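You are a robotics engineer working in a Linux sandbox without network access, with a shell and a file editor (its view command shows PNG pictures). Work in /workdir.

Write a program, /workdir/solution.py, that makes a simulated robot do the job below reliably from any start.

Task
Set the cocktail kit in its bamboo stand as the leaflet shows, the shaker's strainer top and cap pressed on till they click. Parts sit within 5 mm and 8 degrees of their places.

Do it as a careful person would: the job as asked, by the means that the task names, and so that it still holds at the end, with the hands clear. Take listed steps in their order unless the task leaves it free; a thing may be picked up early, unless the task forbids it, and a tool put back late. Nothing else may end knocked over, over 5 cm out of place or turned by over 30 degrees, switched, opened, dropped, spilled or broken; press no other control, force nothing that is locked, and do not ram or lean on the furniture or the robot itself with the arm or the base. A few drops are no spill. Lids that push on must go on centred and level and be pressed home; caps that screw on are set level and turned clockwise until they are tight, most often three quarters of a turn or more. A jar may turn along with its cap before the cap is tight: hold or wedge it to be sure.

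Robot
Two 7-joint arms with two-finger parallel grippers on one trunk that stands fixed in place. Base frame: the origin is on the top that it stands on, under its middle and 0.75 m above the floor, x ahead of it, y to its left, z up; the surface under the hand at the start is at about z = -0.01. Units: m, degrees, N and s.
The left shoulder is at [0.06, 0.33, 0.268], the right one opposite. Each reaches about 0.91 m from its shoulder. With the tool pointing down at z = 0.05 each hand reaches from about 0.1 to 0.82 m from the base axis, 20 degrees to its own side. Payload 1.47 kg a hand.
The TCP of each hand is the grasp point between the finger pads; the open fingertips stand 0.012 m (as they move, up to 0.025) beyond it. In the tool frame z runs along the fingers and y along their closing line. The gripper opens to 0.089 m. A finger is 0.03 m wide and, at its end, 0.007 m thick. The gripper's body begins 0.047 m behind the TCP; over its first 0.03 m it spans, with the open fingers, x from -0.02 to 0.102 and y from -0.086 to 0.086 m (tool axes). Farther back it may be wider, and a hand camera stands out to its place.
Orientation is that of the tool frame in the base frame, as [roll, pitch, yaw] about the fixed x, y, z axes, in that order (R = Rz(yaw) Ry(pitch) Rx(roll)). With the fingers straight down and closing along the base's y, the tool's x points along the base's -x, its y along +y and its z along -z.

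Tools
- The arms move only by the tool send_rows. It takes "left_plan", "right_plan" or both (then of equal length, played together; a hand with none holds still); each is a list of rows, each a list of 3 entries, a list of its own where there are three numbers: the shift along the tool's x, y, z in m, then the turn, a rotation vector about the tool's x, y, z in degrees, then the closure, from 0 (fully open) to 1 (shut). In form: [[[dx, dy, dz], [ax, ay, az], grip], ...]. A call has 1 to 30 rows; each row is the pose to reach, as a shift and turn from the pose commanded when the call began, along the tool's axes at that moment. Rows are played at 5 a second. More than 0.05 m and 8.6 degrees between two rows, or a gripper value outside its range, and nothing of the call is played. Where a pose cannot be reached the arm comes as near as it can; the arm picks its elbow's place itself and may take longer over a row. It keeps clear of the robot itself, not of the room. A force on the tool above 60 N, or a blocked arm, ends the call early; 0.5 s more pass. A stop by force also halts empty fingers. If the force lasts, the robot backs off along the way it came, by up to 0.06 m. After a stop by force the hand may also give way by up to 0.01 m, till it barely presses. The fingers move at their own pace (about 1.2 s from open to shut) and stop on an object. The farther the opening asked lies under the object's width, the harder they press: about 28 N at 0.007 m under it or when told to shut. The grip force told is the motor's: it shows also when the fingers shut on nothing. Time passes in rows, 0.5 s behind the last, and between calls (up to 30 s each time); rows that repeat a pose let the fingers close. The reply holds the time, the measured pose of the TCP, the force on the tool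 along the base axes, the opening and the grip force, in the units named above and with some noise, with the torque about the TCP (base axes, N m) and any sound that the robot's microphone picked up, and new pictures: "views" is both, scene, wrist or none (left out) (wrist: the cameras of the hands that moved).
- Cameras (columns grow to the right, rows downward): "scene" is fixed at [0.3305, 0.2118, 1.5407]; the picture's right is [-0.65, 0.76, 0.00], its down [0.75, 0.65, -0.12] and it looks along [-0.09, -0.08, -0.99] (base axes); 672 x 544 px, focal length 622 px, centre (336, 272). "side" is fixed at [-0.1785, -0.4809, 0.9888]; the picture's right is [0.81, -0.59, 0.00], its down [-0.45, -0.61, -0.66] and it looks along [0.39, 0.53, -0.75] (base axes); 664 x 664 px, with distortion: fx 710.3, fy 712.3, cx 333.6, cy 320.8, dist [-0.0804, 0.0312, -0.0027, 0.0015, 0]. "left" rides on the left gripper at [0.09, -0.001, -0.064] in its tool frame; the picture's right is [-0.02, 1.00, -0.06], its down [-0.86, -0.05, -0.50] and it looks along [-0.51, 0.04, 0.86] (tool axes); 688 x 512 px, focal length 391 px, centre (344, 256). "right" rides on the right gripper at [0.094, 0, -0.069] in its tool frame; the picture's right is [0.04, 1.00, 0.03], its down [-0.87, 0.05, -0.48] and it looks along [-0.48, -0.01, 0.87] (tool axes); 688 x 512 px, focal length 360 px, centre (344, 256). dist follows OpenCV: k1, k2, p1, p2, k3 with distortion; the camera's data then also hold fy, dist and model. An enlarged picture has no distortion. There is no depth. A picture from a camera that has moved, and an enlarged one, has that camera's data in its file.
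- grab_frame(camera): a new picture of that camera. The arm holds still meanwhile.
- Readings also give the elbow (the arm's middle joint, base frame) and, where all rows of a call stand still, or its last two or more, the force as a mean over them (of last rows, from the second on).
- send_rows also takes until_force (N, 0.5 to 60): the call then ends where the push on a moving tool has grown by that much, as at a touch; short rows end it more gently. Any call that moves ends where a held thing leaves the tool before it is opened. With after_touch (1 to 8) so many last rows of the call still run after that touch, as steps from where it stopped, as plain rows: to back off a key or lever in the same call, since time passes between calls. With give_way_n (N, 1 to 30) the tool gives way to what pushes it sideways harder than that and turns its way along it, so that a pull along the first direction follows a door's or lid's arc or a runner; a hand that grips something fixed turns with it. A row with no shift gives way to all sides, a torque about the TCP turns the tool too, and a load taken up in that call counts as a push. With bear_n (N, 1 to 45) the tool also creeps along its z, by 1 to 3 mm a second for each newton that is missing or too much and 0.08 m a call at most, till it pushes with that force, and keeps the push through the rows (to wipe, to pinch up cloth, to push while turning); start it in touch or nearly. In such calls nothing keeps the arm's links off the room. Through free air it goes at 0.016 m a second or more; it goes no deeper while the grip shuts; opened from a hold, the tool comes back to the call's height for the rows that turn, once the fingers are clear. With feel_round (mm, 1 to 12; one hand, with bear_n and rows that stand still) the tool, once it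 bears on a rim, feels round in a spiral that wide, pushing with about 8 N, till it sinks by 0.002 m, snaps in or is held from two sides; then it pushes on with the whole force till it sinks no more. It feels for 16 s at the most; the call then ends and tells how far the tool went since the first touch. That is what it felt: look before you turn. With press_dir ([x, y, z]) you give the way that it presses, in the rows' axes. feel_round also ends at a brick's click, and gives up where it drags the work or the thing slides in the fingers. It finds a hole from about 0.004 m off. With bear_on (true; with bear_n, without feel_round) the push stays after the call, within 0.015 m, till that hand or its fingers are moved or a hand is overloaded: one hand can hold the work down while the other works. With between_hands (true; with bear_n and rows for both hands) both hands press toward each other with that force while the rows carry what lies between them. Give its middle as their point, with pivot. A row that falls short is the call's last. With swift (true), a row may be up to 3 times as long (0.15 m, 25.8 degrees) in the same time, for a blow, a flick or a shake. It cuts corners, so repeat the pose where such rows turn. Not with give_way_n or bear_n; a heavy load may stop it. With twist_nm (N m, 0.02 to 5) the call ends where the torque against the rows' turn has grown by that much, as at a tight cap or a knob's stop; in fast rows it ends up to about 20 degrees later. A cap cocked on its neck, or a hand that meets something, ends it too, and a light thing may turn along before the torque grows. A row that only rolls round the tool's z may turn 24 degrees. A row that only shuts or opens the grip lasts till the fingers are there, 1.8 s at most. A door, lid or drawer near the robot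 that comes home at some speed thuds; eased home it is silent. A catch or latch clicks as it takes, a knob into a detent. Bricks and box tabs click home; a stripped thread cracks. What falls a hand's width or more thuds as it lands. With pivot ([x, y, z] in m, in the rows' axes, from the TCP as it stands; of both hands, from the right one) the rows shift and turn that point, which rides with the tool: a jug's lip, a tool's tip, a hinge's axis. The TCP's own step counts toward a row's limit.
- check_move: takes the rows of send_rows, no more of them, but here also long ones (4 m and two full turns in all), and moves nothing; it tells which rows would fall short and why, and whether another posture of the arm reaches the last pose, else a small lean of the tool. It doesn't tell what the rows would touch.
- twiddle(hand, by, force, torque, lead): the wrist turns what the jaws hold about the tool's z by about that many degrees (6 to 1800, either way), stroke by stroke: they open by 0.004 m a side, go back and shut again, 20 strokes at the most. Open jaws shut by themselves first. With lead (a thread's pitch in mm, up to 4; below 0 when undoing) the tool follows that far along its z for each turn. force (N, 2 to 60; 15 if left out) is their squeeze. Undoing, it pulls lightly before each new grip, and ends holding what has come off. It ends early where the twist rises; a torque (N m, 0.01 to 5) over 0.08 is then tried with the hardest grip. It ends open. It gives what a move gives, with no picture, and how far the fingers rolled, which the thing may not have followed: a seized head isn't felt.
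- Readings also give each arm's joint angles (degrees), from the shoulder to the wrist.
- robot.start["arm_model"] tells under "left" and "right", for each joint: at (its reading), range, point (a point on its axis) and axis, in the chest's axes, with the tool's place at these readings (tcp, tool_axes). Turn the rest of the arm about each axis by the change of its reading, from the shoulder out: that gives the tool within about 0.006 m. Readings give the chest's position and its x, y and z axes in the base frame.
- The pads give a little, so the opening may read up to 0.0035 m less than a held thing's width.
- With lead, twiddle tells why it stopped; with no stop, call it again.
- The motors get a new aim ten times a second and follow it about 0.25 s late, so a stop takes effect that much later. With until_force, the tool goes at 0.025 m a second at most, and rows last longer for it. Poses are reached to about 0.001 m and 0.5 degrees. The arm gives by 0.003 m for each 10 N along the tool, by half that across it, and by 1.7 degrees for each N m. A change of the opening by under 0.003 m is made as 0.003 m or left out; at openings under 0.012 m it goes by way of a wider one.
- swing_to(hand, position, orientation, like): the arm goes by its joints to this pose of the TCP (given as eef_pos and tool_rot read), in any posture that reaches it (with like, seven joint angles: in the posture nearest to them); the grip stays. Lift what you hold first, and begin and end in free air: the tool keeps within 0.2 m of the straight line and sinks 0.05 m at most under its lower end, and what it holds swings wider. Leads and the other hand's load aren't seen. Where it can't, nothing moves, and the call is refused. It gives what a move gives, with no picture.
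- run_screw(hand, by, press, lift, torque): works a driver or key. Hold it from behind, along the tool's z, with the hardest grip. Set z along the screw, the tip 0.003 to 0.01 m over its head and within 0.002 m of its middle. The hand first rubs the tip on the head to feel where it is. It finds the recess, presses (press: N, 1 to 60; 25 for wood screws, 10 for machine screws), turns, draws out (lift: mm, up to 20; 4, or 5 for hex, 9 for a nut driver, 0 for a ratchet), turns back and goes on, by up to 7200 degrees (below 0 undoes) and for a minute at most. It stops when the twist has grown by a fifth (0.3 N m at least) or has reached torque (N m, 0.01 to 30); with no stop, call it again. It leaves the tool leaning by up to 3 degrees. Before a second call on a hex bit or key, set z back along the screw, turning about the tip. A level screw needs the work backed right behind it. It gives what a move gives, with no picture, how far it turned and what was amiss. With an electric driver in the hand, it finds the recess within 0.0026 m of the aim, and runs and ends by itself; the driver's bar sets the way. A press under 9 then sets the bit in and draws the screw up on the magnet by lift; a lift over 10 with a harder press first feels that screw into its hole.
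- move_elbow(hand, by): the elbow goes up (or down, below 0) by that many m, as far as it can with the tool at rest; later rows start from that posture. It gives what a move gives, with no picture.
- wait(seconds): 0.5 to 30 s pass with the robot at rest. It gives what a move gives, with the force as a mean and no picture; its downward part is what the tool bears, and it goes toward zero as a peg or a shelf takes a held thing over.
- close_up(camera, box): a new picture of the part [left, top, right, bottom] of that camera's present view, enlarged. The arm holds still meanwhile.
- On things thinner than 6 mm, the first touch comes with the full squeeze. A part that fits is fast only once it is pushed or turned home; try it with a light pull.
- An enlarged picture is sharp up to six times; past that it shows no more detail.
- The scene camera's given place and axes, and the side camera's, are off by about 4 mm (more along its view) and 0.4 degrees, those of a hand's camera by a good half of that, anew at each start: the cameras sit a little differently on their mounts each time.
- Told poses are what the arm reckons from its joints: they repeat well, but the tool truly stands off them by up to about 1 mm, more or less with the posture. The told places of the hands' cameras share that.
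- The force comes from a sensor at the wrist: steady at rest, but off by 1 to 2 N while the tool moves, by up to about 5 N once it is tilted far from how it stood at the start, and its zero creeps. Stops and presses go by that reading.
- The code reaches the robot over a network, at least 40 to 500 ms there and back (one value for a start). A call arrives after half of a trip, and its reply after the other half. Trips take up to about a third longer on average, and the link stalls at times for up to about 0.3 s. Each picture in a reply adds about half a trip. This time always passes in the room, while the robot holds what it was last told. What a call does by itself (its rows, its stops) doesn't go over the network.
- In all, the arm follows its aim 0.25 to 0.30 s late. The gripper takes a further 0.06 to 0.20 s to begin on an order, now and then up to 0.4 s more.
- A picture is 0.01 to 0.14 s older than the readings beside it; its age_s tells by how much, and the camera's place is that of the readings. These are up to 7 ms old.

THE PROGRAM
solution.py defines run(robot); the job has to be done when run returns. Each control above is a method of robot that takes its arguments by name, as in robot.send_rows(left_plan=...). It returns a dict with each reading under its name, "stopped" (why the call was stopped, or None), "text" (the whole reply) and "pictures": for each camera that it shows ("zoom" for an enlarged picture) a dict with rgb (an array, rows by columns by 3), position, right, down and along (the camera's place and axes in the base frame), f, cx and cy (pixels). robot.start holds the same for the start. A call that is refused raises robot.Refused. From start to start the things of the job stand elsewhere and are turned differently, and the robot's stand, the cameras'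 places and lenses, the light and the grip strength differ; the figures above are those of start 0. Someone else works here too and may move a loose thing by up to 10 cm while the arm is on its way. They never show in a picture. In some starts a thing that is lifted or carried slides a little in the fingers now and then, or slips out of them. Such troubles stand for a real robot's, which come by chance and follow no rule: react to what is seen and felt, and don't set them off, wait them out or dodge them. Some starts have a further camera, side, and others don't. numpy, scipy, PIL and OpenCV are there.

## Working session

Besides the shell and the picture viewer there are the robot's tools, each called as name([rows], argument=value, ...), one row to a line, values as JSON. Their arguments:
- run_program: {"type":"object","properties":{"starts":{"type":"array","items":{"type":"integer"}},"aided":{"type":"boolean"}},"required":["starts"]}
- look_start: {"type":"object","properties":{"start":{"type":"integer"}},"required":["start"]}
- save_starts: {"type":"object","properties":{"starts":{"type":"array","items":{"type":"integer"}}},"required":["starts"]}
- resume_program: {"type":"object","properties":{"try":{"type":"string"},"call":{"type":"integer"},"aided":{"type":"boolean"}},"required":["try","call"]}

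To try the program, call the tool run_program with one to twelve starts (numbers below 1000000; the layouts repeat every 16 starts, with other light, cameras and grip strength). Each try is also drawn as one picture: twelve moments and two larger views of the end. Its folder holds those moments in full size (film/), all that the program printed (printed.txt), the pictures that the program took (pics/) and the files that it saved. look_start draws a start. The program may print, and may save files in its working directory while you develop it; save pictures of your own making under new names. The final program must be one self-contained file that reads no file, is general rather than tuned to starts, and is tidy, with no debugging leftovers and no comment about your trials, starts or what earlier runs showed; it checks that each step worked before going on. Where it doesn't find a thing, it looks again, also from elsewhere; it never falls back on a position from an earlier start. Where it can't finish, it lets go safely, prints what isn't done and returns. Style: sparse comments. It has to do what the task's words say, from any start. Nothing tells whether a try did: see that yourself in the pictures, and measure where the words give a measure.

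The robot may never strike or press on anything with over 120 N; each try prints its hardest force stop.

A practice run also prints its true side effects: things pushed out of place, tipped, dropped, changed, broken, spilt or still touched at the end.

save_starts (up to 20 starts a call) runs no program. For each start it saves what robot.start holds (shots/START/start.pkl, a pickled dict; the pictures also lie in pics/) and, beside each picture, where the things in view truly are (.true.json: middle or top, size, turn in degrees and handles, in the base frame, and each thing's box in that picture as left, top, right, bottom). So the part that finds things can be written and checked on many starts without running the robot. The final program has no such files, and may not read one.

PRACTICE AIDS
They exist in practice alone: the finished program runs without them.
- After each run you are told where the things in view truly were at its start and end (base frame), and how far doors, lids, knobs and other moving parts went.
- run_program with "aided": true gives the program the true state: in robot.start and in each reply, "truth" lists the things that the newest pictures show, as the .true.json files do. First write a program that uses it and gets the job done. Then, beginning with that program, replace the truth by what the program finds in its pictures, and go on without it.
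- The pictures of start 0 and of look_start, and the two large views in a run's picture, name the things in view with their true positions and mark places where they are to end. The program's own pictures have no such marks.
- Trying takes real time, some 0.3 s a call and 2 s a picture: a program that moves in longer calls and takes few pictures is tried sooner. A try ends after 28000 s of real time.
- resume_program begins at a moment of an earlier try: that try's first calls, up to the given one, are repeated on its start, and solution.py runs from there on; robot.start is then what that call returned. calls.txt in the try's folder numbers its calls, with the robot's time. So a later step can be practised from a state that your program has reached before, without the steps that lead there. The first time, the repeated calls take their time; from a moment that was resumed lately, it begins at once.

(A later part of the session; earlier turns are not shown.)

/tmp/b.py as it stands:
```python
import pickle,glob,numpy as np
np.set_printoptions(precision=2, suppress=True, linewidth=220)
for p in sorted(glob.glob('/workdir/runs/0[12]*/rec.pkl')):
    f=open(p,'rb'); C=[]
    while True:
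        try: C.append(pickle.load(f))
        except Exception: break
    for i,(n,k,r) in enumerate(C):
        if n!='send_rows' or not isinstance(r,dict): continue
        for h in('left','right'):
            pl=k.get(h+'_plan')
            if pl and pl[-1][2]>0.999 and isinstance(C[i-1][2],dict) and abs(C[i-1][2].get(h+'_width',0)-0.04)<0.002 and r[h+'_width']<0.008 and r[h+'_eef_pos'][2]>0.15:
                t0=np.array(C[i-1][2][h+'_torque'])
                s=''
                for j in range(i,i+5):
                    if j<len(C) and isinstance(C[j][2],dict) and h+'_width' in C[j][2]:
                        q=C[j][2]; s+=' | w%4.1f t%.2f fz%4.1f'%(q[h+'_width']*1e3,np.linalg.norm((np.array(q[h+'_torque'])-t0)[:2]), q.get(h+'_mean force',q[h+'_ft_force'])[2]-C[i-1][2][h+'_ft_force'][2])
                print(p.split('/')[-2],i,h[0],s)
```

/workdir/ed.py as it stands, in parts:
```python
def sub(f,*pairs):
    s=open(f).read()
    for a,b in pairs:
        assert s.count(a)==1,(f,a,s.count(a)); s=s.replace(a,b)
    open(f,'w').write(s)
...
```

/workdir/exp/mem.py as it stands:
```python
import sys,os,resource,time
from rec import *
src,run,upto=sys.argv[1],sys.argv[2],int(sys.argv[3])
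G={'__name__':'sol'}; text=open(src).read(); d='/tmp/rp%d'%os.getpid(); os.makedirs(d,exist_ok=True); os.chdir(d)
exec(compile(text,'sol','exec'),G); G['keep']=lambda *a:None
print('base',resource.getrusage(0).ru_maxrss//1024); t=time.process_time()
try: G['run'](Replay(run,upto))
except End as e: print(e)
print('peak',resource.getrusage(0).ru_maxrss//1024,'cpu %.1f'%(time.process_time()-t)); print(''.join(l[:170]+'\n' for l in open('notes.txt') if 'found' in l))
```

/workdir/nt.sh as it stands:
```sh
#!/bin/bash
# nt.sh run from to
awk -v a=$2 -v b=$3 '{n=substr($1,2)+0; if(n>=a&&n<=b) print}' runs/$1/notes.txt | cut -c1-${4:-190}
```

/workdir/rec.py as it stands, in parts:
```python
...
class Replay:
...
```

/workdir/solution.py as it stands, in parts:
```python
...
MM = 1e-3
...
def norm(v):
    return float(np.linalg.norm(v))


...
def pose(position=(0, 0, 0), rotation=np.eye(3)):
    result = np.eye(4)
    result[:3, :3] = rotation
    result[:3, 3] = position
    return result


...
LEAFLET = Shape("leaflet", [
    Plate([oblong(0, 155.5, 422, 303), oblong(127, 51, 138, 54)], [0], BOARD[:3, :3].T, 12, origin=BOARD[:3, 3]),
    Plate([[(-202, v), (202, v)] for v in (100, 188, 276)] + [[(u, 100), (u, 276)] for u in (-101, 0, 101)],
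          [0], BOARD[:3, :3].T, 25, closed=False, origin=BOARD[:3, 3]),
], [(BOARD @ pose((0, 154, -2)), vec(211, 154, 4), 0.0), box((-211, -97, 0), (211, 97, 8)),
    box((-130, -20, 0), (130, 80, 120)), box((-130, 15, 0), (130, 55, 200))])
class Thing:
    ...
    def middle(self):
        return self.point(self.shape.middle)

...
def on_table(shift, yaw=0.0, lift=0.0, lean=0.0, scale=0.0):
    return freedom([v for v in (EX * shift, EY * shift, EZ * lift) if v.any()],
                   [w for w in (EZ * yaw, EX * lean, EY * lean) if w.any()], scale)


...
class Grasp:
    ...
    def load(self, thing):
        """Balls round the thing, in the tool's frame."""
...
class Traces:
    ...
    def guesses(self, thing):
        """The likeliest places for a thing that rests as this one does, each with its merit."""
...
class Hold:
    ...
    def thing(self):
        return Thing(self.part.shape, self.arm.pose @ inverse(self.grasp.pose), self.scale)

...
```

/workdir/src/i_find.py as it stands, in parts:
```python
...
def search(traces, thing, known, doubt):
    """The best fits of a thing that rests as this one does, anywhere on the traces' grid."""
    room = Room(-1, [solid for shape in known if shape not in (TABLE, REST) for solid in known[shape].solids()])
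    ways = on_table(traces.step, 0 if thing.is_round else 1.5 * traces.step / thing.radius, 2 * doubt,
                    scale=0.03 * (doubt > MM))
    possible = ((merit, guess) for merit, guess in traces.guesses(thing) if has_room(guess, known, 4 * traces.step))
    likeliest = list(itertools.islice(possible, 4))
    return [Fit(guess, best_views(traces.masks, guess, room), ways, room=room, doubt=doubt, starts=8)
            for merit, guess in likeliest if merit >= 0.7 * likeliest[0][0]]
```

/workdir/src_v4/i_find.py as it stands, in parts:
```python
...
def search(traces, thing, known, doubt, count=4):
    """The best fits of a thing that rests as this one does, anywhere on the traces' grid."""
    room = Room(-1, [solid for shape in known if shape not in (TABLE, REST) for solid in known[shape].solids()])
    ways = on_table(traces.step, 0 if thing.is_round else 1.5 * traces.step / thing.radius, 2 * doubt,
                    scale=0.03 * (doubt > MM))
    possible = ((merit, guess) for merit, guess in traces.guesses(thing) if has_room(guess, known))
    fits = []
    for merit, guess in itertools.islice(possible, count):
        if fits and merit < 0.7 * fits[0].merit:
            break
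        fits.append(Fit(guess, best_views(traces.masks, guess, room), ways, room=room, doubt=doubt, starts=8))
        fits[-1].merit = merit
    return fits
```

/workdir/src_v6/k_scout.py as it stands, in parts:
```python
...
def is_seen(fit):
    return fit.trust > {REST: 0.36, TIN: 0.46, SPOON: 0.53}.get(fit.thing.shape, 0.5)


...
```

```bash
cd /workdir && cat > exp/t22.py <<'E'
import sys,os,json,glob,pickle
from rec import *
np.set_printoptions(precision=2,suppress=True,linewidth=200)
text=open('solution.py').read()
run,upto=sys.argv[1],int(sys.argv[2])
n=int(run.split('start')[1])%16
T=json.load(open(glob.glob(f'/workdir/shots/{n}/pics/*scene*.true.json')[0])); T=T['things'] if isinstance(T,dict) else T
L=[t for t in T if t['name']=='leaflet'][0]; print(L)
G={'__name__':'sol'}; d='/tmp/rp%d'%os.getpid(); os.makedirs(d,exist_ok=True); os.chdir(d)
exec(compile(text,'sol','exec'),G); G['keep']=lambda *a:None
old=G['search']
def search(traces,thing,known,doubt):
    if thing.shape is G['LEAFLET']:
        print('scale',thing.scale,'table',known[G['TABLE']].middle)
        for k,(m,g) in enumerate(traces.guesses(thing)):
            near=np.linalg.norm(g.middle[:2]-L['centre'][:2])<0.04
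            if k<4 or near: print('  ',k,round(m,3),g.middle*1e3,round(G['azimuth'](g.pose[:3,0])*57.3),G['has_room'](g,known,0.048),G['has_room'](g,known,0),'NEAR'*int(near))
    r=old(traces,thing,known,doubt)
    if thing.shape is G['LEAFLET']:
        for f in r: print('     fit',f.thing.middle*1e3,round(f.score,2),round(f.trust,2),round(f.share,2),{v.camera:round(s,2) for v,s in f.scores.items()})
    return r
G['search']=search
try: G['run'](Replay(run,upto))
except End as e: print(e)
E
./py exp/t22.py 026_start156 32;  ./py exp/t22.py 021_start128 29; cat src/f_fit.py
```

```text
{'name': 'leaflet', 'centre': [0.574, 0.487, 0.123], 'size': [0.412, 0.189, 0.26], 'yaw': -89.0, 'tilt': 0, 'foot_top_z': [-0.008, 0.253], 'box': [182, 0, 376, 140]}
scale 0.93 table [ 0.32  0.21 -0.02]
   0 0.461 [ 425.73 -342.13  118.1 ] 5 True True 
   1 0.458 [ 533.73 -330.13  118.1 ] 5 True True 
   2 0.416 [221.73 761.87 118.1 ] -178 True False 
   3 0.402 [101.73 749.87 118.1 ] -178 True False 
   6 0.312 [557.73 473.87 118.1 ] -89 True True NEAR
     fit [ 438.37 -340.18  115.94] 0.6 0.47 0.97 {'right': 0.83, 'scene': 0.76, 'side': 0.2}
     fit [ 536.46 -332.61  117.52] 0.61 0.45 1.0 {'right': 0.84, 'scene': 0.73, 'side': 0.17}
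     fit [205.21 758.74 118.1 ] 0.52 0.37 1.0 {'left': 0.48, 'scene': 0.12}
     fit [ 93.14 750.71 117.85] 0.54 0.4 1.0 {'left': 0.54, 'scene': 0.27}
scale 1 table [ 0.32  0.21 -0.02]
   0 0.451 [ 449.73 -330.13  127.37] 5 True True 
   1 0.404 [ 317.73 -342.13  127.37] 5 True True 
   2 0.404 [ 329.73 -342.13  127.37] 5 True True 
   3 0.404 [185.73 749.87 127.37] -175 True True 
   5 0.359 [569.73 497.87 127.37] -88 True True NEAR
     fit [ 465.91 -331.21  125.65] 0.59 0.43 0.97 {'right': 0.82, 'scene': 0.72, 'side': 0.19}
     fit [ 324.65 -341.22  126.07] 0.55 0.39 0.84 {'right': 0.56, 'side': 0.22, 'scene': 0.71}
     fit [ 335.94 -340.55  125.68] 0.55 0.39 0.82 {'right': 0.55, 'side': 0.2, 'scene': 0.7}
     fit [185.24 750.75 126.65] 0.5 0.35 1.0 {'left': 0.46, 'scene': 0.13}
scale 1.07 table [ 0.32  0.21 -0.02]
   0 0.442 [ 521.73 -318.13  136.63] 4 True True 
   1 0.431 [ 437.73 -330.13  136.63] 4 True False 
   2 0.393 [245.73 749.87 136.63] -178 True False 
   3 0.389 [113.73 737.87 136.63] -178 True False 
   5 0.285 [581.73 485.87 136.63] -91 True True NEAR
     fit [ 521.39 -319.37  136.49] 0.55 0.39 0.99 {'right': 0.73, 'scene': 0.66, 'side': 0.2}
     fit [ 441.1  -326.89  133.82] 0.56 0.41 0.92 {'right': 0.79, 'scene': 0.7, 'side': 0.2}
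     fit [242.57 747.58 136.56] 0.49 0.32 0.86 {'left': 0.8, 'scene': 0.13}
     fit [109.25 739.04 135.86] 0.48 0.34 1.0 {'left': 0.42, 'scene': 0.04}
end
{'name': 'leaflet', 'centre': [0.555, 0.395, 0.127], 'size': [0.433, 0.199, 0.274], 'yaw': -83.0, 'tilt': 0, 'foot_top_z': [-0.01, 0.264], 'box': [226, 386, 431, 544]}
scale 0.93 table [ 0.32  0.05 -0.02]
   0 0.436 [ 473.06 -491.45  118.1 ] 10 True False 
   1 0.436 [ 461.06 -491.45  118.1 ] 5 True False 
   2 0.435 [ 533.06 -479.45  118.1 ] 10 True True 
   3 0.432 [329.06 612.55 118.1 ] -173 True True 
   13 0.364 [545.06 360.55 118.1 ] -84 True True NEAR
     fit [ 495.66 -489.56  115.95] 0.53 0.34 1.0 {'right': 0.74, 'side': 0.36, 'scene': 0.62}
     fit [ 458.8  -493.97  116.83] 0.51 0.34 1.0 {'side': 0.26, 'right': 0.75, 'scene': 0.61}
     fit [ 529.1  -483.84  117.3 ] 0.48 0.29 1.0 {'right': 0.5, 'side': 0.35, 'scene': 0.59}
     fit [361.55 619.09 110.18] 0.44 0.28 1.0 {'scene': 0.25, 'left': 0.83}
scale 1 table [ 0.32  0.05 -0.02]
   0 0.446 [ 485.06 -479.45  127.37] 9 True True 
   1 0.44 [ 413.06 -491.45  127.37] 9 True True 
   2 0.429 [ 557.06 -467.45  127.37] 9 True True 
   3 0.423 [365.06 612.55 127.37] -171 True False 
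   6 0.398 [545.06 384.55 127.37] -83 True True NEAR
     fit [ 490.46 -481.6   128.36] 0.49 0.32 1.0 {'right': 0.75, 'side': 0.28, 'scene': 0.56}
     fit [ 411.96 -490.92  129.02] 0.5 0.33 1.0 {'side': 0.3, 'right': 0.69, 'scene': 0.55}
     fit [ 548.14 -472.28  130.  ] 0.46 0.29 0.95 {'right': 0.49, 'side': 0.38, 'scene': 0.55}
     fit [395.61 616.52 120.71] 0.45 0.28 0.99 {'scene': 0.29, 'left': 0.23}
scale 1.07 table [ 0.32  0.05 -0.02]
   0 0.44 [ 473.06 -479.45  136.63] 9 True True 
   1 0.435 [ 533.06 -467.45  136.63] 9 True True 
   2 0.432 [ 377.06 -491.45  136.63] 9 True True 
   3 0.405 [341.06 600.55 136.63] -174 True True 
   8 0.364 [545.06 396.55 136.63] -82 True True NEAR
     fit [ 479.27 -479.29  132.75] 0.47 0.28 1.0 {'right': 0.69, 'side': 0.26, 'scene': 0.55}
     fit [ 522.17 -473.38  132.86] 0.49 0.3 0.98 {'right': 0.67, 'side': 0.37, 'scene': 0.54}
     fit [ 393.08 -491.25  132.05] 0.48 0.3 1.0 {'scene': 0.49, 'right': 0.49, 'side': 0.28}
     fit [348.52 601.7  131.38] 0.43 0.26 0.9 {'left': 0.24, 'scene': 0.24}
end


# ----------------------------------------------------------- edge fitting

PEAKS = 5


class Edges:
    """The picture's edges next to a thing's outline; offsets are in metres at the thing."""

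    def __init__(self, thing, view, reach, room, doubt):
        points, tangents = thing.edges(view.eye)
        shown = view.shows(points)
        if room is not None and shown.any():
            shown &= room.shows(view.eye, points)
        self.share = shown.mean()
        points, tangents = points[shown], tangents[shown]
        self.points = points
        if len(points) < 8:
            self.share = 0.0
            return
        R = view.pose[:3, :3]
        pixels = view.project(points)
        run = unit(view.project(points + tangents * 1e-4) - pixels)
        across = run[:, ::-1] * (1, -1)
        flat = (pixels - view.centre) / view.f
        self.normals = np.column_stack([across, -(across * flat).sum(1)]) @ R.T
        size = (points - view.eye) @ R[:, 2] / view.f
        self.pixel = float(np.median(size))
        self.noise = np.hypot(0.45 * size, max(doubt, thing.shape.roughness))
        blur = 0.7 if self.pixel > 0.55 * MM else 1.0 if self.pixel > 0.22 * MM else 1.5
        step = 0.7 * blur
        count = min(math.ceil(reach / self.pixel / step) + 4, 150)
        offsets = np.arange(-count, count + 1) * step
        grid = pixels[:, None] + across[:, None] * offsets[:, None]
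        stretch = np.clip(0.55 * MM / self.pixel, 0.8, 3.0)
        gx, gy = (sum(sample(g, grid + run[:, None] * k * stretch) for k in range(-2, 3)) / 5
                  for g in view.slopes(blur))
        power, side = (((gx * d[:, None, :1] + gy * d[:, None, 1:]) ** 2).sum(2) for d in (across, run))
        height = np.sqrt(power)
        left, mid, right = height[:, :-2], height[:, 1:-1], height[:, 2:]
        sharp = np.maximum(power - 3 * side, 0)[:, 1:-1]
        rival = ndimage.maximum_filter1d(height, 11, axis=1)[:, 1:-1]
        strength = sharp ** 1.5 / (sharp ** 1.5 + 30) * ((mid > left) & (mid >= right))
        strength *= np.minimum(1, 2 * mid / (rival + 1e-6)) ** 2 * sample(view.heeded, grid[:, 1:-1])
        best = np.argsort(-strength * (1 - 0.2 * np.abs(offsets[1:-1]) / offsets[-1]), axis=1)[:, :PEAKS]
        left, mid, right, self.strength = (np.take_along_axis(a, best, 1) for a in (left, mid, right, strength))
        shift = np.clip(0.5 * (right - left) / np.maximum(2 * mid - left - right, 1e-6), -0.5, 0.5)
        self.offsets = (offsets[1:-1][best] + shift * step) * size[:, None]


def freedom(shift=(), twist=(), scale=0.0):
    """Columns of (shift, turn, growth): the ways a fit may go, each one standard deviation long."""
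    columns = [(*v, 0, 0, 0, 0) for v in shift] + [(0, 0, 0, *w, 0) for w in twist]
    return np.array(columns + ([(0,) * 6 + (scale,)] if scale else []), float).T


def on_table(shift, yaw=0.0, lift=0.0, lean=0.0, scale=0.0):
    return freedom([v for v in (EX * shift, EY * shift, EZ * lift) if v.any()],
                   [w for w in (EZ * yaw, EX * lean, EY * lean) if w.any()], scale)


def anyhow(thing, reach):
    x, y, z = thing.pose[:3, :3].T * 2 * reach / thing.shape.length
    return freedom(np.eye(3) * reach, [x, y] + [4 * z] * (not thing.shape.turned))


def moved(thing, change, pivot):
    rotation, growth = turn(change[3:6]), math.exp(change[6])
    position = pivot + change[:3] + growth * rotation @ (thing.pose[:3, 3] - pivot)
    return Thing(thing.shape, pose(position, rotation @ thing.pose[:3, :3]), thing.scale * growth)


class Fit:
    """A thing moved onto the edges that the views show.

    score is the share of its outline that lies on edges; trust also weighs its weakest third and how much was in sight.
    """

    def __init__(self, guess, views, ways, pivot=None, starts=24, room=None, doubt=0.0):
        self.thing, self.score, self.trust, self.share, self.bonus = guess, 0.0, -1.0, 0.0, 0.0
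        self.scores = {}  #DEV
        self.pivot = guess.middle if pivot is None else pivot
        self.information = np.zeros((7, 7))
        self.steps = np.zeros(ways.shape[1])
        arms = guess.corners() - self.pivot
        swing = ways[:3].T + np.cross(ways[3:6].T, arms[:, None]) + ways[6][:, None] * arms[:, None]
        spread = np.linalg.norm(swing, axis=2).max()
        for reach, width, count in ((2.6 * spread, spread / 2, starts), (spread / 2, spread / 8, 1), (0, 0, 1)):
            found = [(view, Edges(self.thing, view, reach + MM + 2 * doubt, room, doubt))
                     for view in views if view is not None]
            found = [(view, edges) for view, edges in found if edges.share > 0.12]
            if not found:
                self.score, self.trust, self.share = 0.0, -1.0, 0.0
                return
            self.climb(found, ways, width, count)
            self.thing = moved(guess, ways @ self.steps, self.pivot)

    def climb(self, found, ways, width, count):
        points, normals, offsets, strength, noise = (
            np.concatenate([getattr(edges, name) for _, edges in found])
            for name in ("points", "normals", "offsets", "strength", "noise"))
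        arms = points - self.pivot - (ways @ self.steps)[:3]
        slope = np.column_stack([normals, np.cross(arms, normals), (arms * normals).sum(1)])
        jacobian = slope @ ways
        size = jacobian.shape[1]
        products = (jacobian[:, :, None] * jacobian[:, None]).reshape(len(points), -1)
        offsets = offsets + (jacobian @ self.steps)[:, None]

        def match(steps, sigma):
            miss = (offsets - (steps @ jacobian.T)[..., None]) / sigma[:, None]
            likeness = strength / (1 + 0.2 * miss * miss) ** 2
            nearest = likeness.argmax(2)
            return likeness.max(2), offsets[np.arange(len(points)), nearest]

        def merit(steps, sigma):
            return match(steps, sigma)[0].mean(1) - 0.002 * (steps ** 2).sum(1)

        steps = self.steps[None]
        if count > 1:
            trials = RANDOM.normal(size=(10 * count, size))
            steps = np.vstack([steps, trials[np.argsort(-merit(trials, np.hypot(noise, 0.6 * width)))[:count - 1]]])
        for k in range(11 if width else 4):
            sigma = np.hypot(noise, width * 0.7 ** k)
            likeness, targets = match(steps, sigma)
            weights = 0.15 * likeness / sigma ** 2
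            normal = (weights @ products).reshape(-1, size, size) + np.eye(size)
            steps = np.linalg.solve(normal, ((weights * targets) @ jacobian)[..., None])[..., 0]
        best = merit(steps, sigma).argmax()
        self.steps = steps[best]
        self.information = slope.T @ (slope * weights[best][:, None])
        likeness = match(self.steps[None], 1.6 * noise)[0][0]
        parts = np.split(likeness, np.cumsum([len(edges.points) for _, edges in found])[:-1])  #DEV
        self.scores = {view: float(part.mean()) for (view, _), part in zip(found, parts)}  #DEV
        self.score = float(likeness.mean())
        self.share = max(edges.share for _, edges in found)
        heights = apply(inverse(self.thing.pose), points)[:, 2] / (self.thing.shape.length * self.thing.scale)
        thirds = np.digitize(heights, (1 / 3, 2 / 3))
        weakest = ((np.bincount(thirds, likeness, 3) + 10 * self.score) / (np.bincount(thirds, None, 3) + 10)).min()
        self.trust = (self.score + weakest) / 2 - 0.12 / sum(edges.share for _, edges in found)


def best_fit(fits):
    return max(fits, key=lambda fit: fit.trust + fit.bonus, default=None)


def calibrate(stand, views):
    """The stand's true pose and scale and each camera's mounting error, from views of the stand; or None."""
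    sightings = []
    for view in views:
        wide = 1 if view.camera in HANDS else 2.5
        fit = Fit(stand, [view], on_table(wide * 0.004, 1.5 * DEG, wide * 0.006, 0.5 * DEG))
        fit = Fit(fit.thing, [view], on_table(0.002, 0.5 * DEG, 0.004, 0.7 * DEG), starts=1)
        if fit.score > 0.55 and fit.share > 0.4:
            spread = np.linalg.inv(fit.information[:6, :6] + np.eye(6))
            if view.camera in HANDS:
                sway = np.vstack([np.cross(np.eye(3), fit.pivot - view.eye).T, np.eye(3)]) * 0.05 * DEG
                spread += sway @ sway.T + np.diag([0.3 * MM] * 3 + [0] * 3) ** 2
            sightings.append((view, fit.thing, np.linalg.inv(np.linalg.cholesky(spread))))
    cameras = sorted({view.camera for view, _, _ in sightings})
    sigmas = [0.02, 0.02, 0.02, 0.1, 0.1]
    for camera in cameras:
        sigmas += [0.002] * 3 + [0.2 * DEG] * 3 if camera in HANDS else [0.004, 0.004, 0.007] + [0.35 * DEG] * 3

    def unpack(steps):
        x = steps * sigmas
        T = upright(stand.pose[:3, 3] + x[:3], azimuth(stand.pose[:3, 0]) + x[3])
        return (Thing(STAND, T, stand.scale * (1 + x[4])),
                {camera: pose(e[:3], turn(e[3:])) for camera, e in zip(cameras, x[5:].reshape(-1, 6))})

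    def misses(steps):
        true, fixes = unpack(steps)
        result = [steps]
        for view, seen, whiten in sightings:
            relative = inverse(view.told @ fixes[view.camera]) @ true.pose
            relative[:3, 3] *= seen.scale / true.scale
            due = seen.at(view.pose @ relative)
            result.append(whiten @ (*(due.middle - seen.middle), *turn_of(due.pose[:3, :3] @ seen.pose[:3, :3].T)))
        return np.concatenate(result)

    if len(sightings) < 2:
        return None
    solution = least_squares(misses, np.zeros(len(sigmas)), loss="soft_l1", f_scale=2.0)
    note("calibration", len(sightings), "of", len(views), "rms", np.sqrt((solution.fun ** 2).mean()))  #DEV
    return unpack(solution.x)
```

```bash
cd /workdir && cat > /tmp/e26.py <<'E'
from ed import sub
sub('src/i_find.py',
("4 * traces.step))","2 * traces.step))"),
("""    ways = on_table(traces.step, 0 if thing.is_round else 1.5 * traces.step / thing.radius, 2 * doubt,
                    scale=0.03 * (doubt > MM))
""","""    count, least, growth = (16, 0.5, 0.03) if doubt > MM else (4, 0.7, 0)
    ways = on_table(traces.step, 0 if thing.is_round else 1.5 * traces.step / thing.radius, 2 * doubt, scale=growth)
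"""),
("itertools.islice(possible, 4)","itertools.islice(possible, count)"),
("if merit >= 0.7 * likeliest","if merit >= least * likeliest"))
sub('src/k_scout.py',("SPOON: 0.53}","SPOON: 0.53, LEAFLET: 0.53}"))
E
./py /tmp/e26.py; python3 build.py dev exp/e5.py
cat > /tmp/lf.sh <<'E'
for r in "$@"; do n=$(grep -m1 "found \['leaflet" runs/$r/notes.txt | sed 's/^\[\([0-9]*\) .*/\1/'); [ -z "$n" ] && continue; echo "$r old: $(grep -m1 "found \['leaflet" runs/$r/notes.txt | cut -c17-65) new: $(./py exp/mem.py solution.py $r $n | grep -E "cpu|leaflet|stand" | cut -c1-62 | sed 's/.*found//' | tr '\n' ' ')"; done
E
(bash /tmp/lf.sh 026_start156 021_start128 021_start123 022_start130 025_start216 026_start155 025_start213 026_start151 026_start146 > /tmp/o1 &  bash /tmp/lf.sh 026_start148 026_start149 026_start150 026_start152 026_start153 026_start154 026_start157 021_start126 021_start127 > /tmp/o2; wait); cat /tmp/o1 /tmp/o2
```

```text
2481 lines
026_start156 old: leaflet 0.60/0.47+0.00 [ 438. -340.  116.] [0. 1. new: peak 275 cpu 4.9  ['stand 0.90/0.87+0.00 [337. 290.  23.] [0. 1.]'  ['leaflet 0.69/0.63+0.00 [567. 484. 130.] [0. 1. 
021_start128 old: leaflet 0.50/0.33+0.00 [ 412. -491.  129.] [0. 1. new: peak 277 cpu 5.2  ['stand 0.86/0.83+0.00 [273.  74.  17.] [0. 1.]'  ['leaflet 0.81/0.74+0.00 [545. 394. 135.] [0. 1. 
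021_start123 old: leaflet 0.70/0.62+0.00 [577. 274. 129.] [0. 1.]', new: peak 277 cpu 5.6  ['stand 0.78/0.75+0.00 [336.  33.  22.] [0. 1.]'  ['leaflet 0.70/0.62+0.00 [577. 274. 129.] [0. 1. 
022_start130 old: leaflet 0.77/0.64+0.00 [578. 261. 132.] [0. 1.]', new: peak 277 cpu 5.3  ['stand 0.80/0.77+0.00 [244. 102.  19.] [0. 1.]'  ['leaflet 0.77/0.63+0.00 [578. 261. 133.] [0. 1. 
025_start216 old: leaflet 0.64/0.59+0.00 [521. 121. 127.] [0. 1.]', new: peak 281 cpu 5.5  ['stand 0.70/0.66+0.00 [ 139. -140.   12.] [0. 1  ['leaflet 0.64/0.59+0.00 [523. 121. 126.] [0. 1. 
026_start155 old: leaflet 0.65/0.58+0.00 [575. 273. 136.] [0. 1.]', new: peak 278 cpu 5.8  ['stand 0.68/0.65+0.00 [336.  35.  24.] [0. 1.]'  ['leaflet 0.65/0.58+0.00 [575. 273. 136.] [0. 1. 
025_start213 old: leaflet 0.70/0.65+0.00 [663. 436. 120.] [0. 1.]', new: peak 288 cpu 5.3  ['stand 0.81/0.78+0.00 [233. 120.  22.] [0. 1.]'  ['leaflet 0.70/0.63+0.00 [664. 438. 118.] [0. 1. 
026_start151 old: leaflet 0.76/0.66+0.00 [618. 233. 136.] [0. 1.]', new: peak 277 cpu 5.5  ['stand 0.77/0.74+0.00 [303.  -5.  20.] [0. 1.]'  ['leaflet 0.76/0.66+0.00 [618. 233. 136.] [0. 1. 
026_start146 old: leaflet 0.84/0.75+0.00 [577. 263. 141.] [0. 1.]', new: peak 277 cpu 5.3  ['stand 0.77/0.73+0.00 [244. 103.  27.] [0. 1.]'  ['leaflet 0.82/0.72+0.00 [577. 263. 141.] [0. 1. 
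026_start148 old: leaflet 0.80/0.73+0.00 [625. 291. 134.] [0. 1.]', new: peak 277 cpu 5.9  ['stand 0.83/0.80+0.00 [251.  85.  18.] [0. 1.]'  ['leaflet 0.80/0.73+0.00 [625. 291. 134.] [0. 1. 
026_start149 old: leaflet 0.86/0.78+0.00 [650. 441. 119.] [0. 1.]', new: peak 277 cpu 5.2  ['stand 0.90/0.87+0.00 [227. 122.  15.] [0. 1.]'  ['leaflet 0.86/0.78+0.00 [650. 441. 119.] [0. 1. 
026_start150 old: leaflet 0.83/0.72+0.00 [593. 254. 132.] [0. 1.]', new: peak 282 cpu 6.2  ['stand 0.77/0.74+0.00 [228. -25.  16.] [0. 1.]'  ['leaflet 0.83/0.73+0.00 [593. 254. 132.] [0. 1. 
026_start152 old: leaflet 0.72/0.66+0.00 [508. 121. 139.] [0. 1.]', new: peak 281 cpu 5.4  ['stand 0.74/0.70+0.00 [ 138. -141.   14.] [0. 1  ['leaflet 0.72/0.66+0.00 [508. 121. 139.] [0. 1. 
026_start153 old: leaflet 0.77/0.71+0.00 [629. 237. 128.] [0. 1.]', new: peak 277 cpu 5.7  ['stand 0.77/0.74+0.00 [257. -61.  23.] [0. 1.]'  ['leaflet 0.75/0.68+0.00 [629. 232. 128.] [0. 1. 
026_start154 old: leaflet 0.87/0.80+0.00 [526. 440. 128.] [0. 1.]', new: peak 282 cpu 7.2  ['stand 0.93/0.90+0.00 [332.  57.  16.] [0. 1.]'  ['leaflet 0.87/0.80+0.00 [526. 441. 128.] [0. 1. 
026_start157 old: leaflet 0.80/0.73+0.00 [620. 104. 118.] [0. 1.]', new: peak 277 cpu 5.4  ['stand 0.79/0.76+0.00 [245. -75.  23.] [0. 1.]'  ['leaflet 0.80/0.73+0.00 [620. 104. 119.] [0. 1. 
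021_start126 old: leaflet 0.80/0.76+0.00 [ 427. -551.  119.] [0. 1. new: peak 277 cpu 5.6  ['stand 0.84/0.81+0.00 [500. -45.  23.] [0. 1.]'  ['leaflet 0.80/0.76+0.00 [ 427. -551.  118.] [0. 
021_start127 old: leaflet 0.89/0.83+0.00 [621. 282. 125.] [0. 1.]', new: peak 277 cpu 5.6  ['stand 0.88/0.85+0.00 [233. 161.  21.] [0. 1.]'  ['leaflet 0.89/0.83+0.00 [621. 282. 125.] [0. 1. 
```

run_program(starts=[158,159,160,165,167,168,169,173])

```text
start 158: the program ran to its end; ended at 555 s after 338 calls; force stops 0; side effects: none; picture: runs/027_start158/film.png
truly, at the start (base frame, m): bamboo stand middle [0.501, -0.043, 0.019], turned 30.0 degrees; shaker tin middle [0.819, -0.293, 0.05], turned 25.0 degrees; copper jigger middle [0.432, -0.313, 0.04], turned -56.0 degrees; muddler middle [0.38, 0.084, 0.018], turned 167.0 degrees; bar spoon middle [0.322, 0.084, 0.011], turned 167.0 degrees; cocktail strainer middle [0.244, 0.11, 0.015], turned 175.0 degrees; flat bottle opener middle [0.152, 0.121, 0.009], turned 175.0 degrees; strainer top middle [0.596, -0.237, 0.021], turned -140.0 degrees; shaker cap middle [0.535, -0.397, 0.006], turned 8.0 degrees; leaflet middle [0.426, -0.556, 0.116], turned 142.0 degrees; tool rest middle [0.268, 0.097, 0.005], turned 167.0 degrees
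truly, at the end (base frame, m): bamboo stand middle [0.501, -0.043, 0.019], turned 30.0 degrees; shaker tin middle [0.412, -0.094, 0.069], turned -169.0 degrees; copper jigger middle [0.494, -0.078, 0.077], turned -3.0 degrees; muddler middle [0.463, -0.027, 0.101], turned -166.0 degrees; bar spoon middle [0.512, 0.002, 0.118], turned 30.0 degrees; cocktail strainer middle [0.577, 0.03, 0.089], turned 30.0 degrees; flat bottle opener middle [0.584, -0.029, 0.095], turned 30.0 degrees; strainer top middle [0.412, -0.094, 0.145], turned -155.0 degrees; shaker cap middle [0.412, -0.094, 0.171], turned 63.0 degrees
The shaker cap: it is not where it was.
The kit is set.

start 159: the program ran to its end; ended at 613 s after 369 calls; force stops 0; side effects: none; picture: runs/027_start159/film.png
truly, at the start (base frame, m): bamboo stand middle [0.233, 0.161, 0.015], turned 3.0 degrees; shaker tin middle [0.274, -0.141, 0.045], turned 32.0 degrees; copper jigger middle [0.437, 0.082, 0.036], turned -163.0 degrees; muddler middle [0.472, -0.075, 0.015], turned -111.0 degrees; bar spoon middle [0.465, -0.131, 0.008], turned -111.0 degrees; cocktail strainer middle [0.437, -0.201, 0.012], turned -111.0 degrees; flat bottle opener middle [0.415, -0.285, 0.006], turned -103.0 degrees; strainer top middle [0.441, 0.389, 0.017], turned 46.0 degrees; shaker cap middle [0.285, 0.322, 0.003], turned -138.0 degrees; tool rest middle [0.445, -0.182, 0.002], turned -111.0 degrees; leaflet middle [0.626, 0.281, 0.117], turned -96.0 degrees
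truly, at the end (base frame, m): bamboo stand middle [0.233, 0.161, 0.015], turned 3.0 degrees; shaker tin middle [0.134, 0.157, 0.064], turned -32.0 degrees; copper jigger middle [0.211, 0.133, 0.072], turned -139.0 degrees; muddler middle [0.208, 0.192, 0.095], turned 144.0 degrees; bar spoon middle [0.263, 0.191, 0.112], turned 3.0 degrees; cocktail strainer middle [0.331, 0.191, 0.084], turned 2.0 degrees; flat bottle opener middle [0.31, 0.135, 0.09], turned 2.0 degrees; strainer top middle [0.134, 0.157, 0.138], turned 63.0 degrees; shaker cap middle [0.134, 0.157, 0.163], turned 177.0 degrees
The strainer top: it slipped out of the fingers.
The kit is set.

start 160: the program ran to its end; ended at 566 s after 335 calls; force stops 0; side effects: none; picture: runs/027_start160/film.png
truly, at the start (base frame, m): bamboo stand middle [0.273, 0.075, 0.014], turned -85.0 degrees; shaker tin middle [0.45, -0.045, 0.042], turned 96.0 degrees; copper jigger middle [0.144, 0.208, 0.033], turned 58.0 degrees; muddler middle [0.297, -0.181, 0.013], turned -81.0 degrees; bar spoon middle [0.314, -0.229, 0.006], turned -81.0 degrees; cocktail strainer middle [0.316, -0.298, 0.01], turned -86.0 degrees; flat bottle opener middle [0.347, -0.391, 0.005], turned -63.0 degrees; strainer top middle [0.263, 0.396, 0.016], turned 72.0 degrees; shaker cap middle [0.418, 0.231, 0.002], turned 168.0 degrees; leaflet middle [0.555, 0.395, 0.127], turned -83.0 degrees; tool rest middle [0.324, -0.28, 0.001], turned -81.0 degrees
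truly, at the end (base frame, m): bamboo stand middle [0.273, 0.075, 0.014], turned -85.0 degrees; shaker tin middle [0.264, 0.168, 0.059], turned 125.0 degrees; copper jigger middle [0.246, 0.093, 0.067], turned -5.0 degrees; muddler middle [0.301, 0.099, 0.088], turned 80.0 degrees; bar spoon middle [0.306, 0.048, 0.104], turned -84.0 degrees; cocktail strainer middle [0.305, -0.017, 0.078], turned -85.0 degrees; flat bottle opener middle [0.251, 0.001, 0.083], turned -85.0 degrees; strainer top middle [0.264, 0.168, 0.129], turned 55.0 degrees; shaker cap middle [0.264, 0.168, 0.152], turned -166.0 degrees
The kit is set.

start 165: the program ran to its end; ended at 616 s after 353 calls; force stops 0; side effects: none; picture: runs/027_start165/film.png
truly, at the start (base frame, m): bamboo stand middle [0.23, 0.118, 0.018], turned 178.0 degrees; shaker tin middle [0.469, 0.121, 0.047], turned 119.0 degrees; copper jigger middle [0.574, 0.193, 0.039], turned -85.0 degrees; muddler middle [0.282, -0.088, 0.017], turned -102.0 degrees; bar spoon middle [0.283, -0.143, 0.01], turned -102.0 degrees; cocktail strainer middle [0.257, -0.218, 0.014], turned -87.0 degrees; flat bottle opener middle [0.246, -0.307, 0.009], turned -119.0 degrees; strainer top middle [0.221, 0.324, 0.02], turned -126.0 degrees; shaker cap middle [0.317, 0.285, 0.005], turned -27.0 degrees; leaflet middle [0.658, 0.439, 0.117], turned -92.0 degrees; tool rest middle [0.271, -0.196, 0.005], turned -102.0 degrees
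truly, at the end (base frame, m): bamboo stand middle [0.23, 0.118, 0.018], turned 178.0 degrees; shaker tin middle [0.329, 0.115, 0.066], turned 118.0 degrees; copper jigger middle [0.254, 0.144, 0.074], turned -88.0 degrees; muddler middle [0.252, 0.086, 0.097], turned 4.0 degrees; bar spoon middle [0.195, 0.087, 0.113], turned 178.0 degrees; cocktail strainer middle [0.131, 0.098, 0.086], turned -180.0 degrees; flat bottle opener middle [0.156, 0.151, 0.092], turned 178.0 degrees; strainer top middle [0.329, 0.115, 0.139], turned -105.0 degrees; shaker cap middle [0.329, 0.115, 0.164], turned -74.0 degrees
The kit is set.

start 167: the program ran to its end; ended at 668 s after 337 calls; force stops 0; side effects: none; picture: runs/027_start167/film.png
truly, at the start (base frame, m): bamboo stand middle [0.301, -0.007, 0.017], turned -45.0 degrees; shaker tin middle [0.22, 0.42, 0.044], turned -33.0 degrees; copper jigger middle [0.194, 0.278, 0.036], turned 5.0 degrees; muddler middle [0.229, -0.189, 0.016], turned -69.0 degrees; bar spoon middle [0.257, -0.23, 0.01], turned -69.0 degrees; cocktail strainer middle [0.282, -0.297, 0.014], turned -84.0 degrees; flat bottle opener middle [0.299, -0.368, 0.009], turned -83.0 degrees; strainer top middle [0.356, 0.334, 0.019], turned -17.0 degrees; shaker cap middle [0.244, 0.188, 0.006], turned 179.0 degrees; leaflet middle [0.624, 0.232, 0.131], turned -91.0 degrees; tool rest middle [0.273, -0.276, 0.005], turned -69.0 degrees
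truly, at the end (base frame, m): bamboo stand middle [0.301, -0.007, 0.017], turned -45.0 degrees; shaker tin middle [0.239, 0.057, 0.061], turned -56.0 degrees; copper jigger middle [0.269, -0.009, 0.068], turned -44.0 degrees; muddler middle [0.306, 0.027, 0.088], turned 118.0 degrees; bar spoon middle [0.339, -0.01, 0.103], turned -45.0 degrees; cocktail strainer middle [0.379, -0.055, 0.078], turned -45.0 degrees; flat bottle opener middle [0.329, -0.073, 0.084], turned -45.0 degrees; strainer top middle [0.239, 0.057, 0.127], turned -61.0 degrees; shaker cap middle [0.239, 0.057, 0.149], turned -165.0 degrees
The kit is set.

start 168: the program ran to its end; ended at 821 s after 449 calls; force stops 0; side effects: none; picture: runs/027_start168/film.png
truly, at the start (base frame, m): bamboo stand middle [0.139, -0.142, 0.015], turned -175.0 degrees; shaker tin middle [0.395, -0.211, 0.042], turned -178.0 degrees; copper jigger middle [0.255, 0.047, 0.034], turned 173.0 degrees; muddler middle [0.366, -0.345, 0.014], turned -73.0 degrees; bar spoon middle [0.392, -0.389, 0.008], turned -73.0 degrees; cocktail strainer middle [0.397, -0.454, 0.011], turned -82.0 degrees; flat bottle opener middle [0.443, -0.536, 0.007], turned -87.0 degrees; strainer top middle [0.108, 0.088, 0.017], turned 159.0 degrees; shaker cap middle [0.25, 0.264, 0.004], turned -47.0 degrees; leaflet middle [0.51, 0.12, 0.135], turned -85.0 degrees; tool rest middle [0.405, -0.436, 0.003], turned -73.0 degrees
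truly, at the end (base frame, m): bamboo stand middle [0.139, -0.142, 0.015], turned -175.0 degrees; shaker tin middle [0.228, -0.134, 0.059], turned -151.0 degrees; copper jigger middle [0.157, -0.116, 0.066], turned 156.0 degrees; muddler middle [0.162, -0.168, 0.087], turned 127.0 degrees; bar spoon middle [0.113, -0.171, 0.101], turned -175.0 degrees; cocktail strainer middle [0.052, -0.172, 0.076], turned -174.0 degrees; flat bottle opener middle [0.069, -0.12, 0.082], turned -175.0 degrees; strainer top middle [0.228, -0.134, 0.125], turned 119.0 degrees; shaker cap middle [0.228, -0.134, 0.148], turned 161.0 degrees
The muddler: found no way to its place.
The bar spoon: it is not seen in its place.
The kit is set.

start 169: the program ran to its end; ended at 644 s after 395 calls; force stops 0; side effects: none; picture: runs/027_start169/film.png
truly, at the start (base frame, m): bamboo stand middle [0.255, -0.062, 0.02], turned 23.0 degrees; shaker tin middle [0.305, 0.364, 0.047], turned -83.0 degrees; copper jigger middle [0.507, 0.268, 0.039], turned -133.0 degrees; muddler middle [0.354, -0.218, 0.019], turned -84.0 degrees; bar spoon middle [0.369, -0.273, 0.012], turned -75.0 degrees; cocktail strainer middle [0.378, -0.325, 0.016], turned -84.0 degrees; flat bottle opener middle [0.38, -0.417, 0.011], turned -79.0 degrees; strainer top middle [0.267, 0.081, 0.022], turned -104.0 degrees; shaker cap middle [0.09, 0.229, 0.008], turned -134.0 degrees; tool rest middle [0.377, -0.317, 0.007], turned -84.0 degrees; leaflet middle [0.634, 0.233, 0.124], turned -93.0 degrees
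truly, at the end (base frame, m): bamboo stand middle [0.255, -0.062, 0.02], turned 23.0 degrees; shaker tin middle [0.171, -0.1, 0.065], turned -123.0 degrees; copper jigger middle [0.245, -0.094, 0.072], turned -173.0 degrees; muddler middle [0.225, -0.045, 0.094], turned -148.0 degrees; bar spoon middle [0.272, -0.027, 0.109], turned 23.0 degrees; cocktail strainer middle [0.33, -0.005, 0.083], turned 23.0 degrees; flat bottle opener middle [0.33, -0.06, 0.089], turned 23.0 degrees; strainer top middle [0.171, -0.1, 0.133], turned -125.0 degrees; shaker cap middle [0.171, -0.1, 0.157], turned -66.0 degrees
The shaker tin: it slipped out of the fingers.
The kit is set.

start 173: the program ran to its end; ended at 615 s after 364 calls; force stops 0; side effects: none; picture: runs/027_start173/film.png
truly, at the start (base frame, m): bamboo stand middle [0.245, -0.075, 0.02], turned -40.0 degrees; shaker tin middle [0.252, 0.289, 0.049], turned 69.0 degrees; copper jigger middle [0.375, 0.121, 0.04], turned 12.0 degrees; muddler middle [0.343, -0.284, 0.019], turned -90.0 degrees; bar spoon middle [0.359, -0.343, 0.012], turned -79.0 degrees; cocktail strainer middle [0.345, -0.418, 0.016], turned -74.0 degrees; flat bottle opener middle [0.348, -0.488, 0.011], turned -79.0 degrees; strainer top middle [0.4, 0.201, 0.022], turned 57.0 degrees; shaker cap middle [0.125, 0.21, 0.008], turned -12.0 degrees; leaflet middle [0.621, 0.112, 0.121], turned -88.0 degrees; tool rest middle [0.355, -0.389, 0.007], turned -90.0 degrees
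truly, at the end (base frame, m): bamboo stand middle [0.245, -0.075, 0.02], turned -40.0 degrees; shaker tin middle [0.172, -0.014, 0.067], turned -39.0 degrees; copper jigger middle [0.211, -0.082, 0.075], turned 39.0 degrees; muddler middle [0.247, -0.037, 0.097], turned 126.0 degrees; bar spoon middle [0.288, -0.071, 0.113], turned -40.0 degrees; cocktail strainer middle [0.333, -0.119, 0.086], turned -40.0 degrees; flat bottle opener middle [0.281, -0.144, 0.092], turned -39.0 degrees; strainer top middle [0.172, -0.014, 0.138], turned 16.0 degrees; shaker cap middle [0.172, -0.014, 0.162], turned 40.0 degrees
The kit is set.
```

```bash
cd /workdir; cat > dabs.sh <<'E'
for d in runs/$1_*; do echo -n "$d: "; grep -E "take |blocked|dab|sunk|TROUBLE" $d/notes.txt | awk '{ if ($3=="take") {printf " | %s", $5=="left"||$5=="right"?$4:$5; if ($NF!="None") printf "(H)"} else if ($3=="blocked") printf " B"; else if ($3=="dab") printf "."; else if ($3=="sunk") printf " S"; else printf " T" }'; echo; done
E
bash dabs.sh 027; ls runs/027_start168 | grep -v "^k"; ./nt.sh 027_start168 175 330 190 | grep -v "anchor"; sed -i 's/0\[12\]\*/027*/' /tmp/b.py; ./py /tmp/b.py
```

```text
runs/027_start158:  | tin S | top S | cap T | cap S | jigger S | muddler S | spoon S | strainer S | opener S
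runs/027_start159:  | tin S | top T | top S | cap S | jigger B... S | muddler S | spoon S | strainer S | opener S
runs/027_start160:  | tin S | top S | cap S | jigger S | muddler S | spoon S | strainer S | opener B................ S
runs/027_start165:  | tin S | top S | cap S | jigger S | muddler S | spoon S | strainer(H) B. S | opener(H) S
runs/027_start167:  | tin S | top S | cap S | jigger S | muddler S | spoon S | strainer(H) S | opener(H) S
runs/027_start168:  | tin S | top S | cap S | jigger S | muddler T | muddler S | spoon S T | strainer(H) S | opener(H) B................ B. S
runs/027_start169:  | tin T | tin S | top S | cap S | jigger S | muddler S | spoon S | strainer S | opener S
runs/027_start173:  | tin S | top S | cap S | jigger S | muddler S | spoon S | strainer(H) B.. S | opener(H) B... S
calls.txt
film
film.png
notes.txt
pics
printed.txt
rec.pkl
solution.py
[180 317]   before grasp right 0.703 1 [ 0.23 -0.89 -0.19]
[182 318]   before grasp right 0.7823 0.8788 [ 0.08  0.06 -0.04]
[184 323]   width 0.0175 0.01794
[185 326] TROUBLE muddler found no way to its place
[189 333]     ! send_rows stopped in row 12 (right hand): the force on the tool changed by as much as was asked; the commanded pose now  
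[212 368] found ['muddler 0.84/0.80+0.04 [ 214. -546.    5.] [-1.  0.]', 'muddler 0.86/0.82+0.00 [ 214. -546.    4.] [-1.  0.]']
[212 368] direct 2.84
[212 368] take muddler right h121 w17.9 a30+ pad(-7,9) None
[215 384]   before grasp right 0.7462 1 [-0.78 -0.4  -0.63]
[217 386]   before grasp right 0.7502 1 [ 0.08 -0.38 -0.05]
[219 391]   width 0.0175 0.01794
[221 393] refused
[228 404]   in hand [0.79 0.82] [ 0.42 -1.36 -0.38] 0.7457
[228 404]   at [-0.25 -1.15 79.53] 0.5685
[231 408]   in hand [0.77] [-0.16 -0.3  -0.13] 0.1192
[231 408]   at [ 0.04 -0.38  8.08] 0.2931
[233 416]     ! send_rows stopped in row 15 (right hand): the force on the tool changed by as much as was asked; the commanded pose now  
[233 416]   sunk [ -0.08  -0.62 -38.05] [ 0.  -0.5  0.7]
[238 421]   check [0.64 0.64] [  0.37   0.4  -38.03] 0.3663 
[238 421] direct 4.937
[238 421] take bar spoon right h104 w4.9 a45- pad(8,7) None
[243 435]   before grasp right 0.8148 0.8276 [ 0.04  0.7  -0.22]
[245 436]   before grasp right 0.5747 0.9352 [ 1.68  0.19 -0.56]
[247 441]   width 0.0052 0.004909
[253 453] refused
[263 474]   in hand [0.8  0.38] [ 0.02 -0.74 -1.15] 0.4556
[263 474]   at [-0.73  0.26 78.86] 0.5125
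[266 478]   in hand [0.79 0.41] [-0.08 -2.33 -0.38] 1.927
[266 478]   at [0.01 1.46 7.98] 1.79
[268 488]     ! send_rows stopped in row 15 (right hand): the force on the tool changed by as much as was asked; the commanded pose now  
[268 488]   sunk [ -0.65  -0.43 -37.42] [0.1 0.  0.5]
[273 493]   check [0.76 0.68] [ -0.92   0.6  -25.81] 0.3632 
[273 493] TROUBLE bar spoon it is not seen in its place
[298 533] found ['bar spoon 0.82/0.74+0.04 [ 114. -176.  101.] [-0.  1.]', 'bar spoon 0.81/0.74+0.00 [ 114. -175.  102.] [-0.  1.]']
[303 562]   width 0.0048 0.005192
[308 568]   faces 0.669 0.4247 0.3703 
[308 568] direct inf
[308 568] handover 4.307
[308 568] take cocktail strainer right h65 w14.2 a60+ pad(-9,3) h117 w11.8 a30+ pad(0,-6)
[311 576]   before grasp right 0.9005 0.8897 [-0.13 -0.41 -0.07]
[312 576]   coil True 0.9182 0.8
[314 578]   before grasp right 0.8604 0.8214 [-0.19  0.02 -0.07]
[316 583]   width 0.014 0.01416
[324 594]   in hand [0.74 0.88] [ 0.45  1.84 -0.67] 2.427
[327 602]   width 0.0104 0.0118
```

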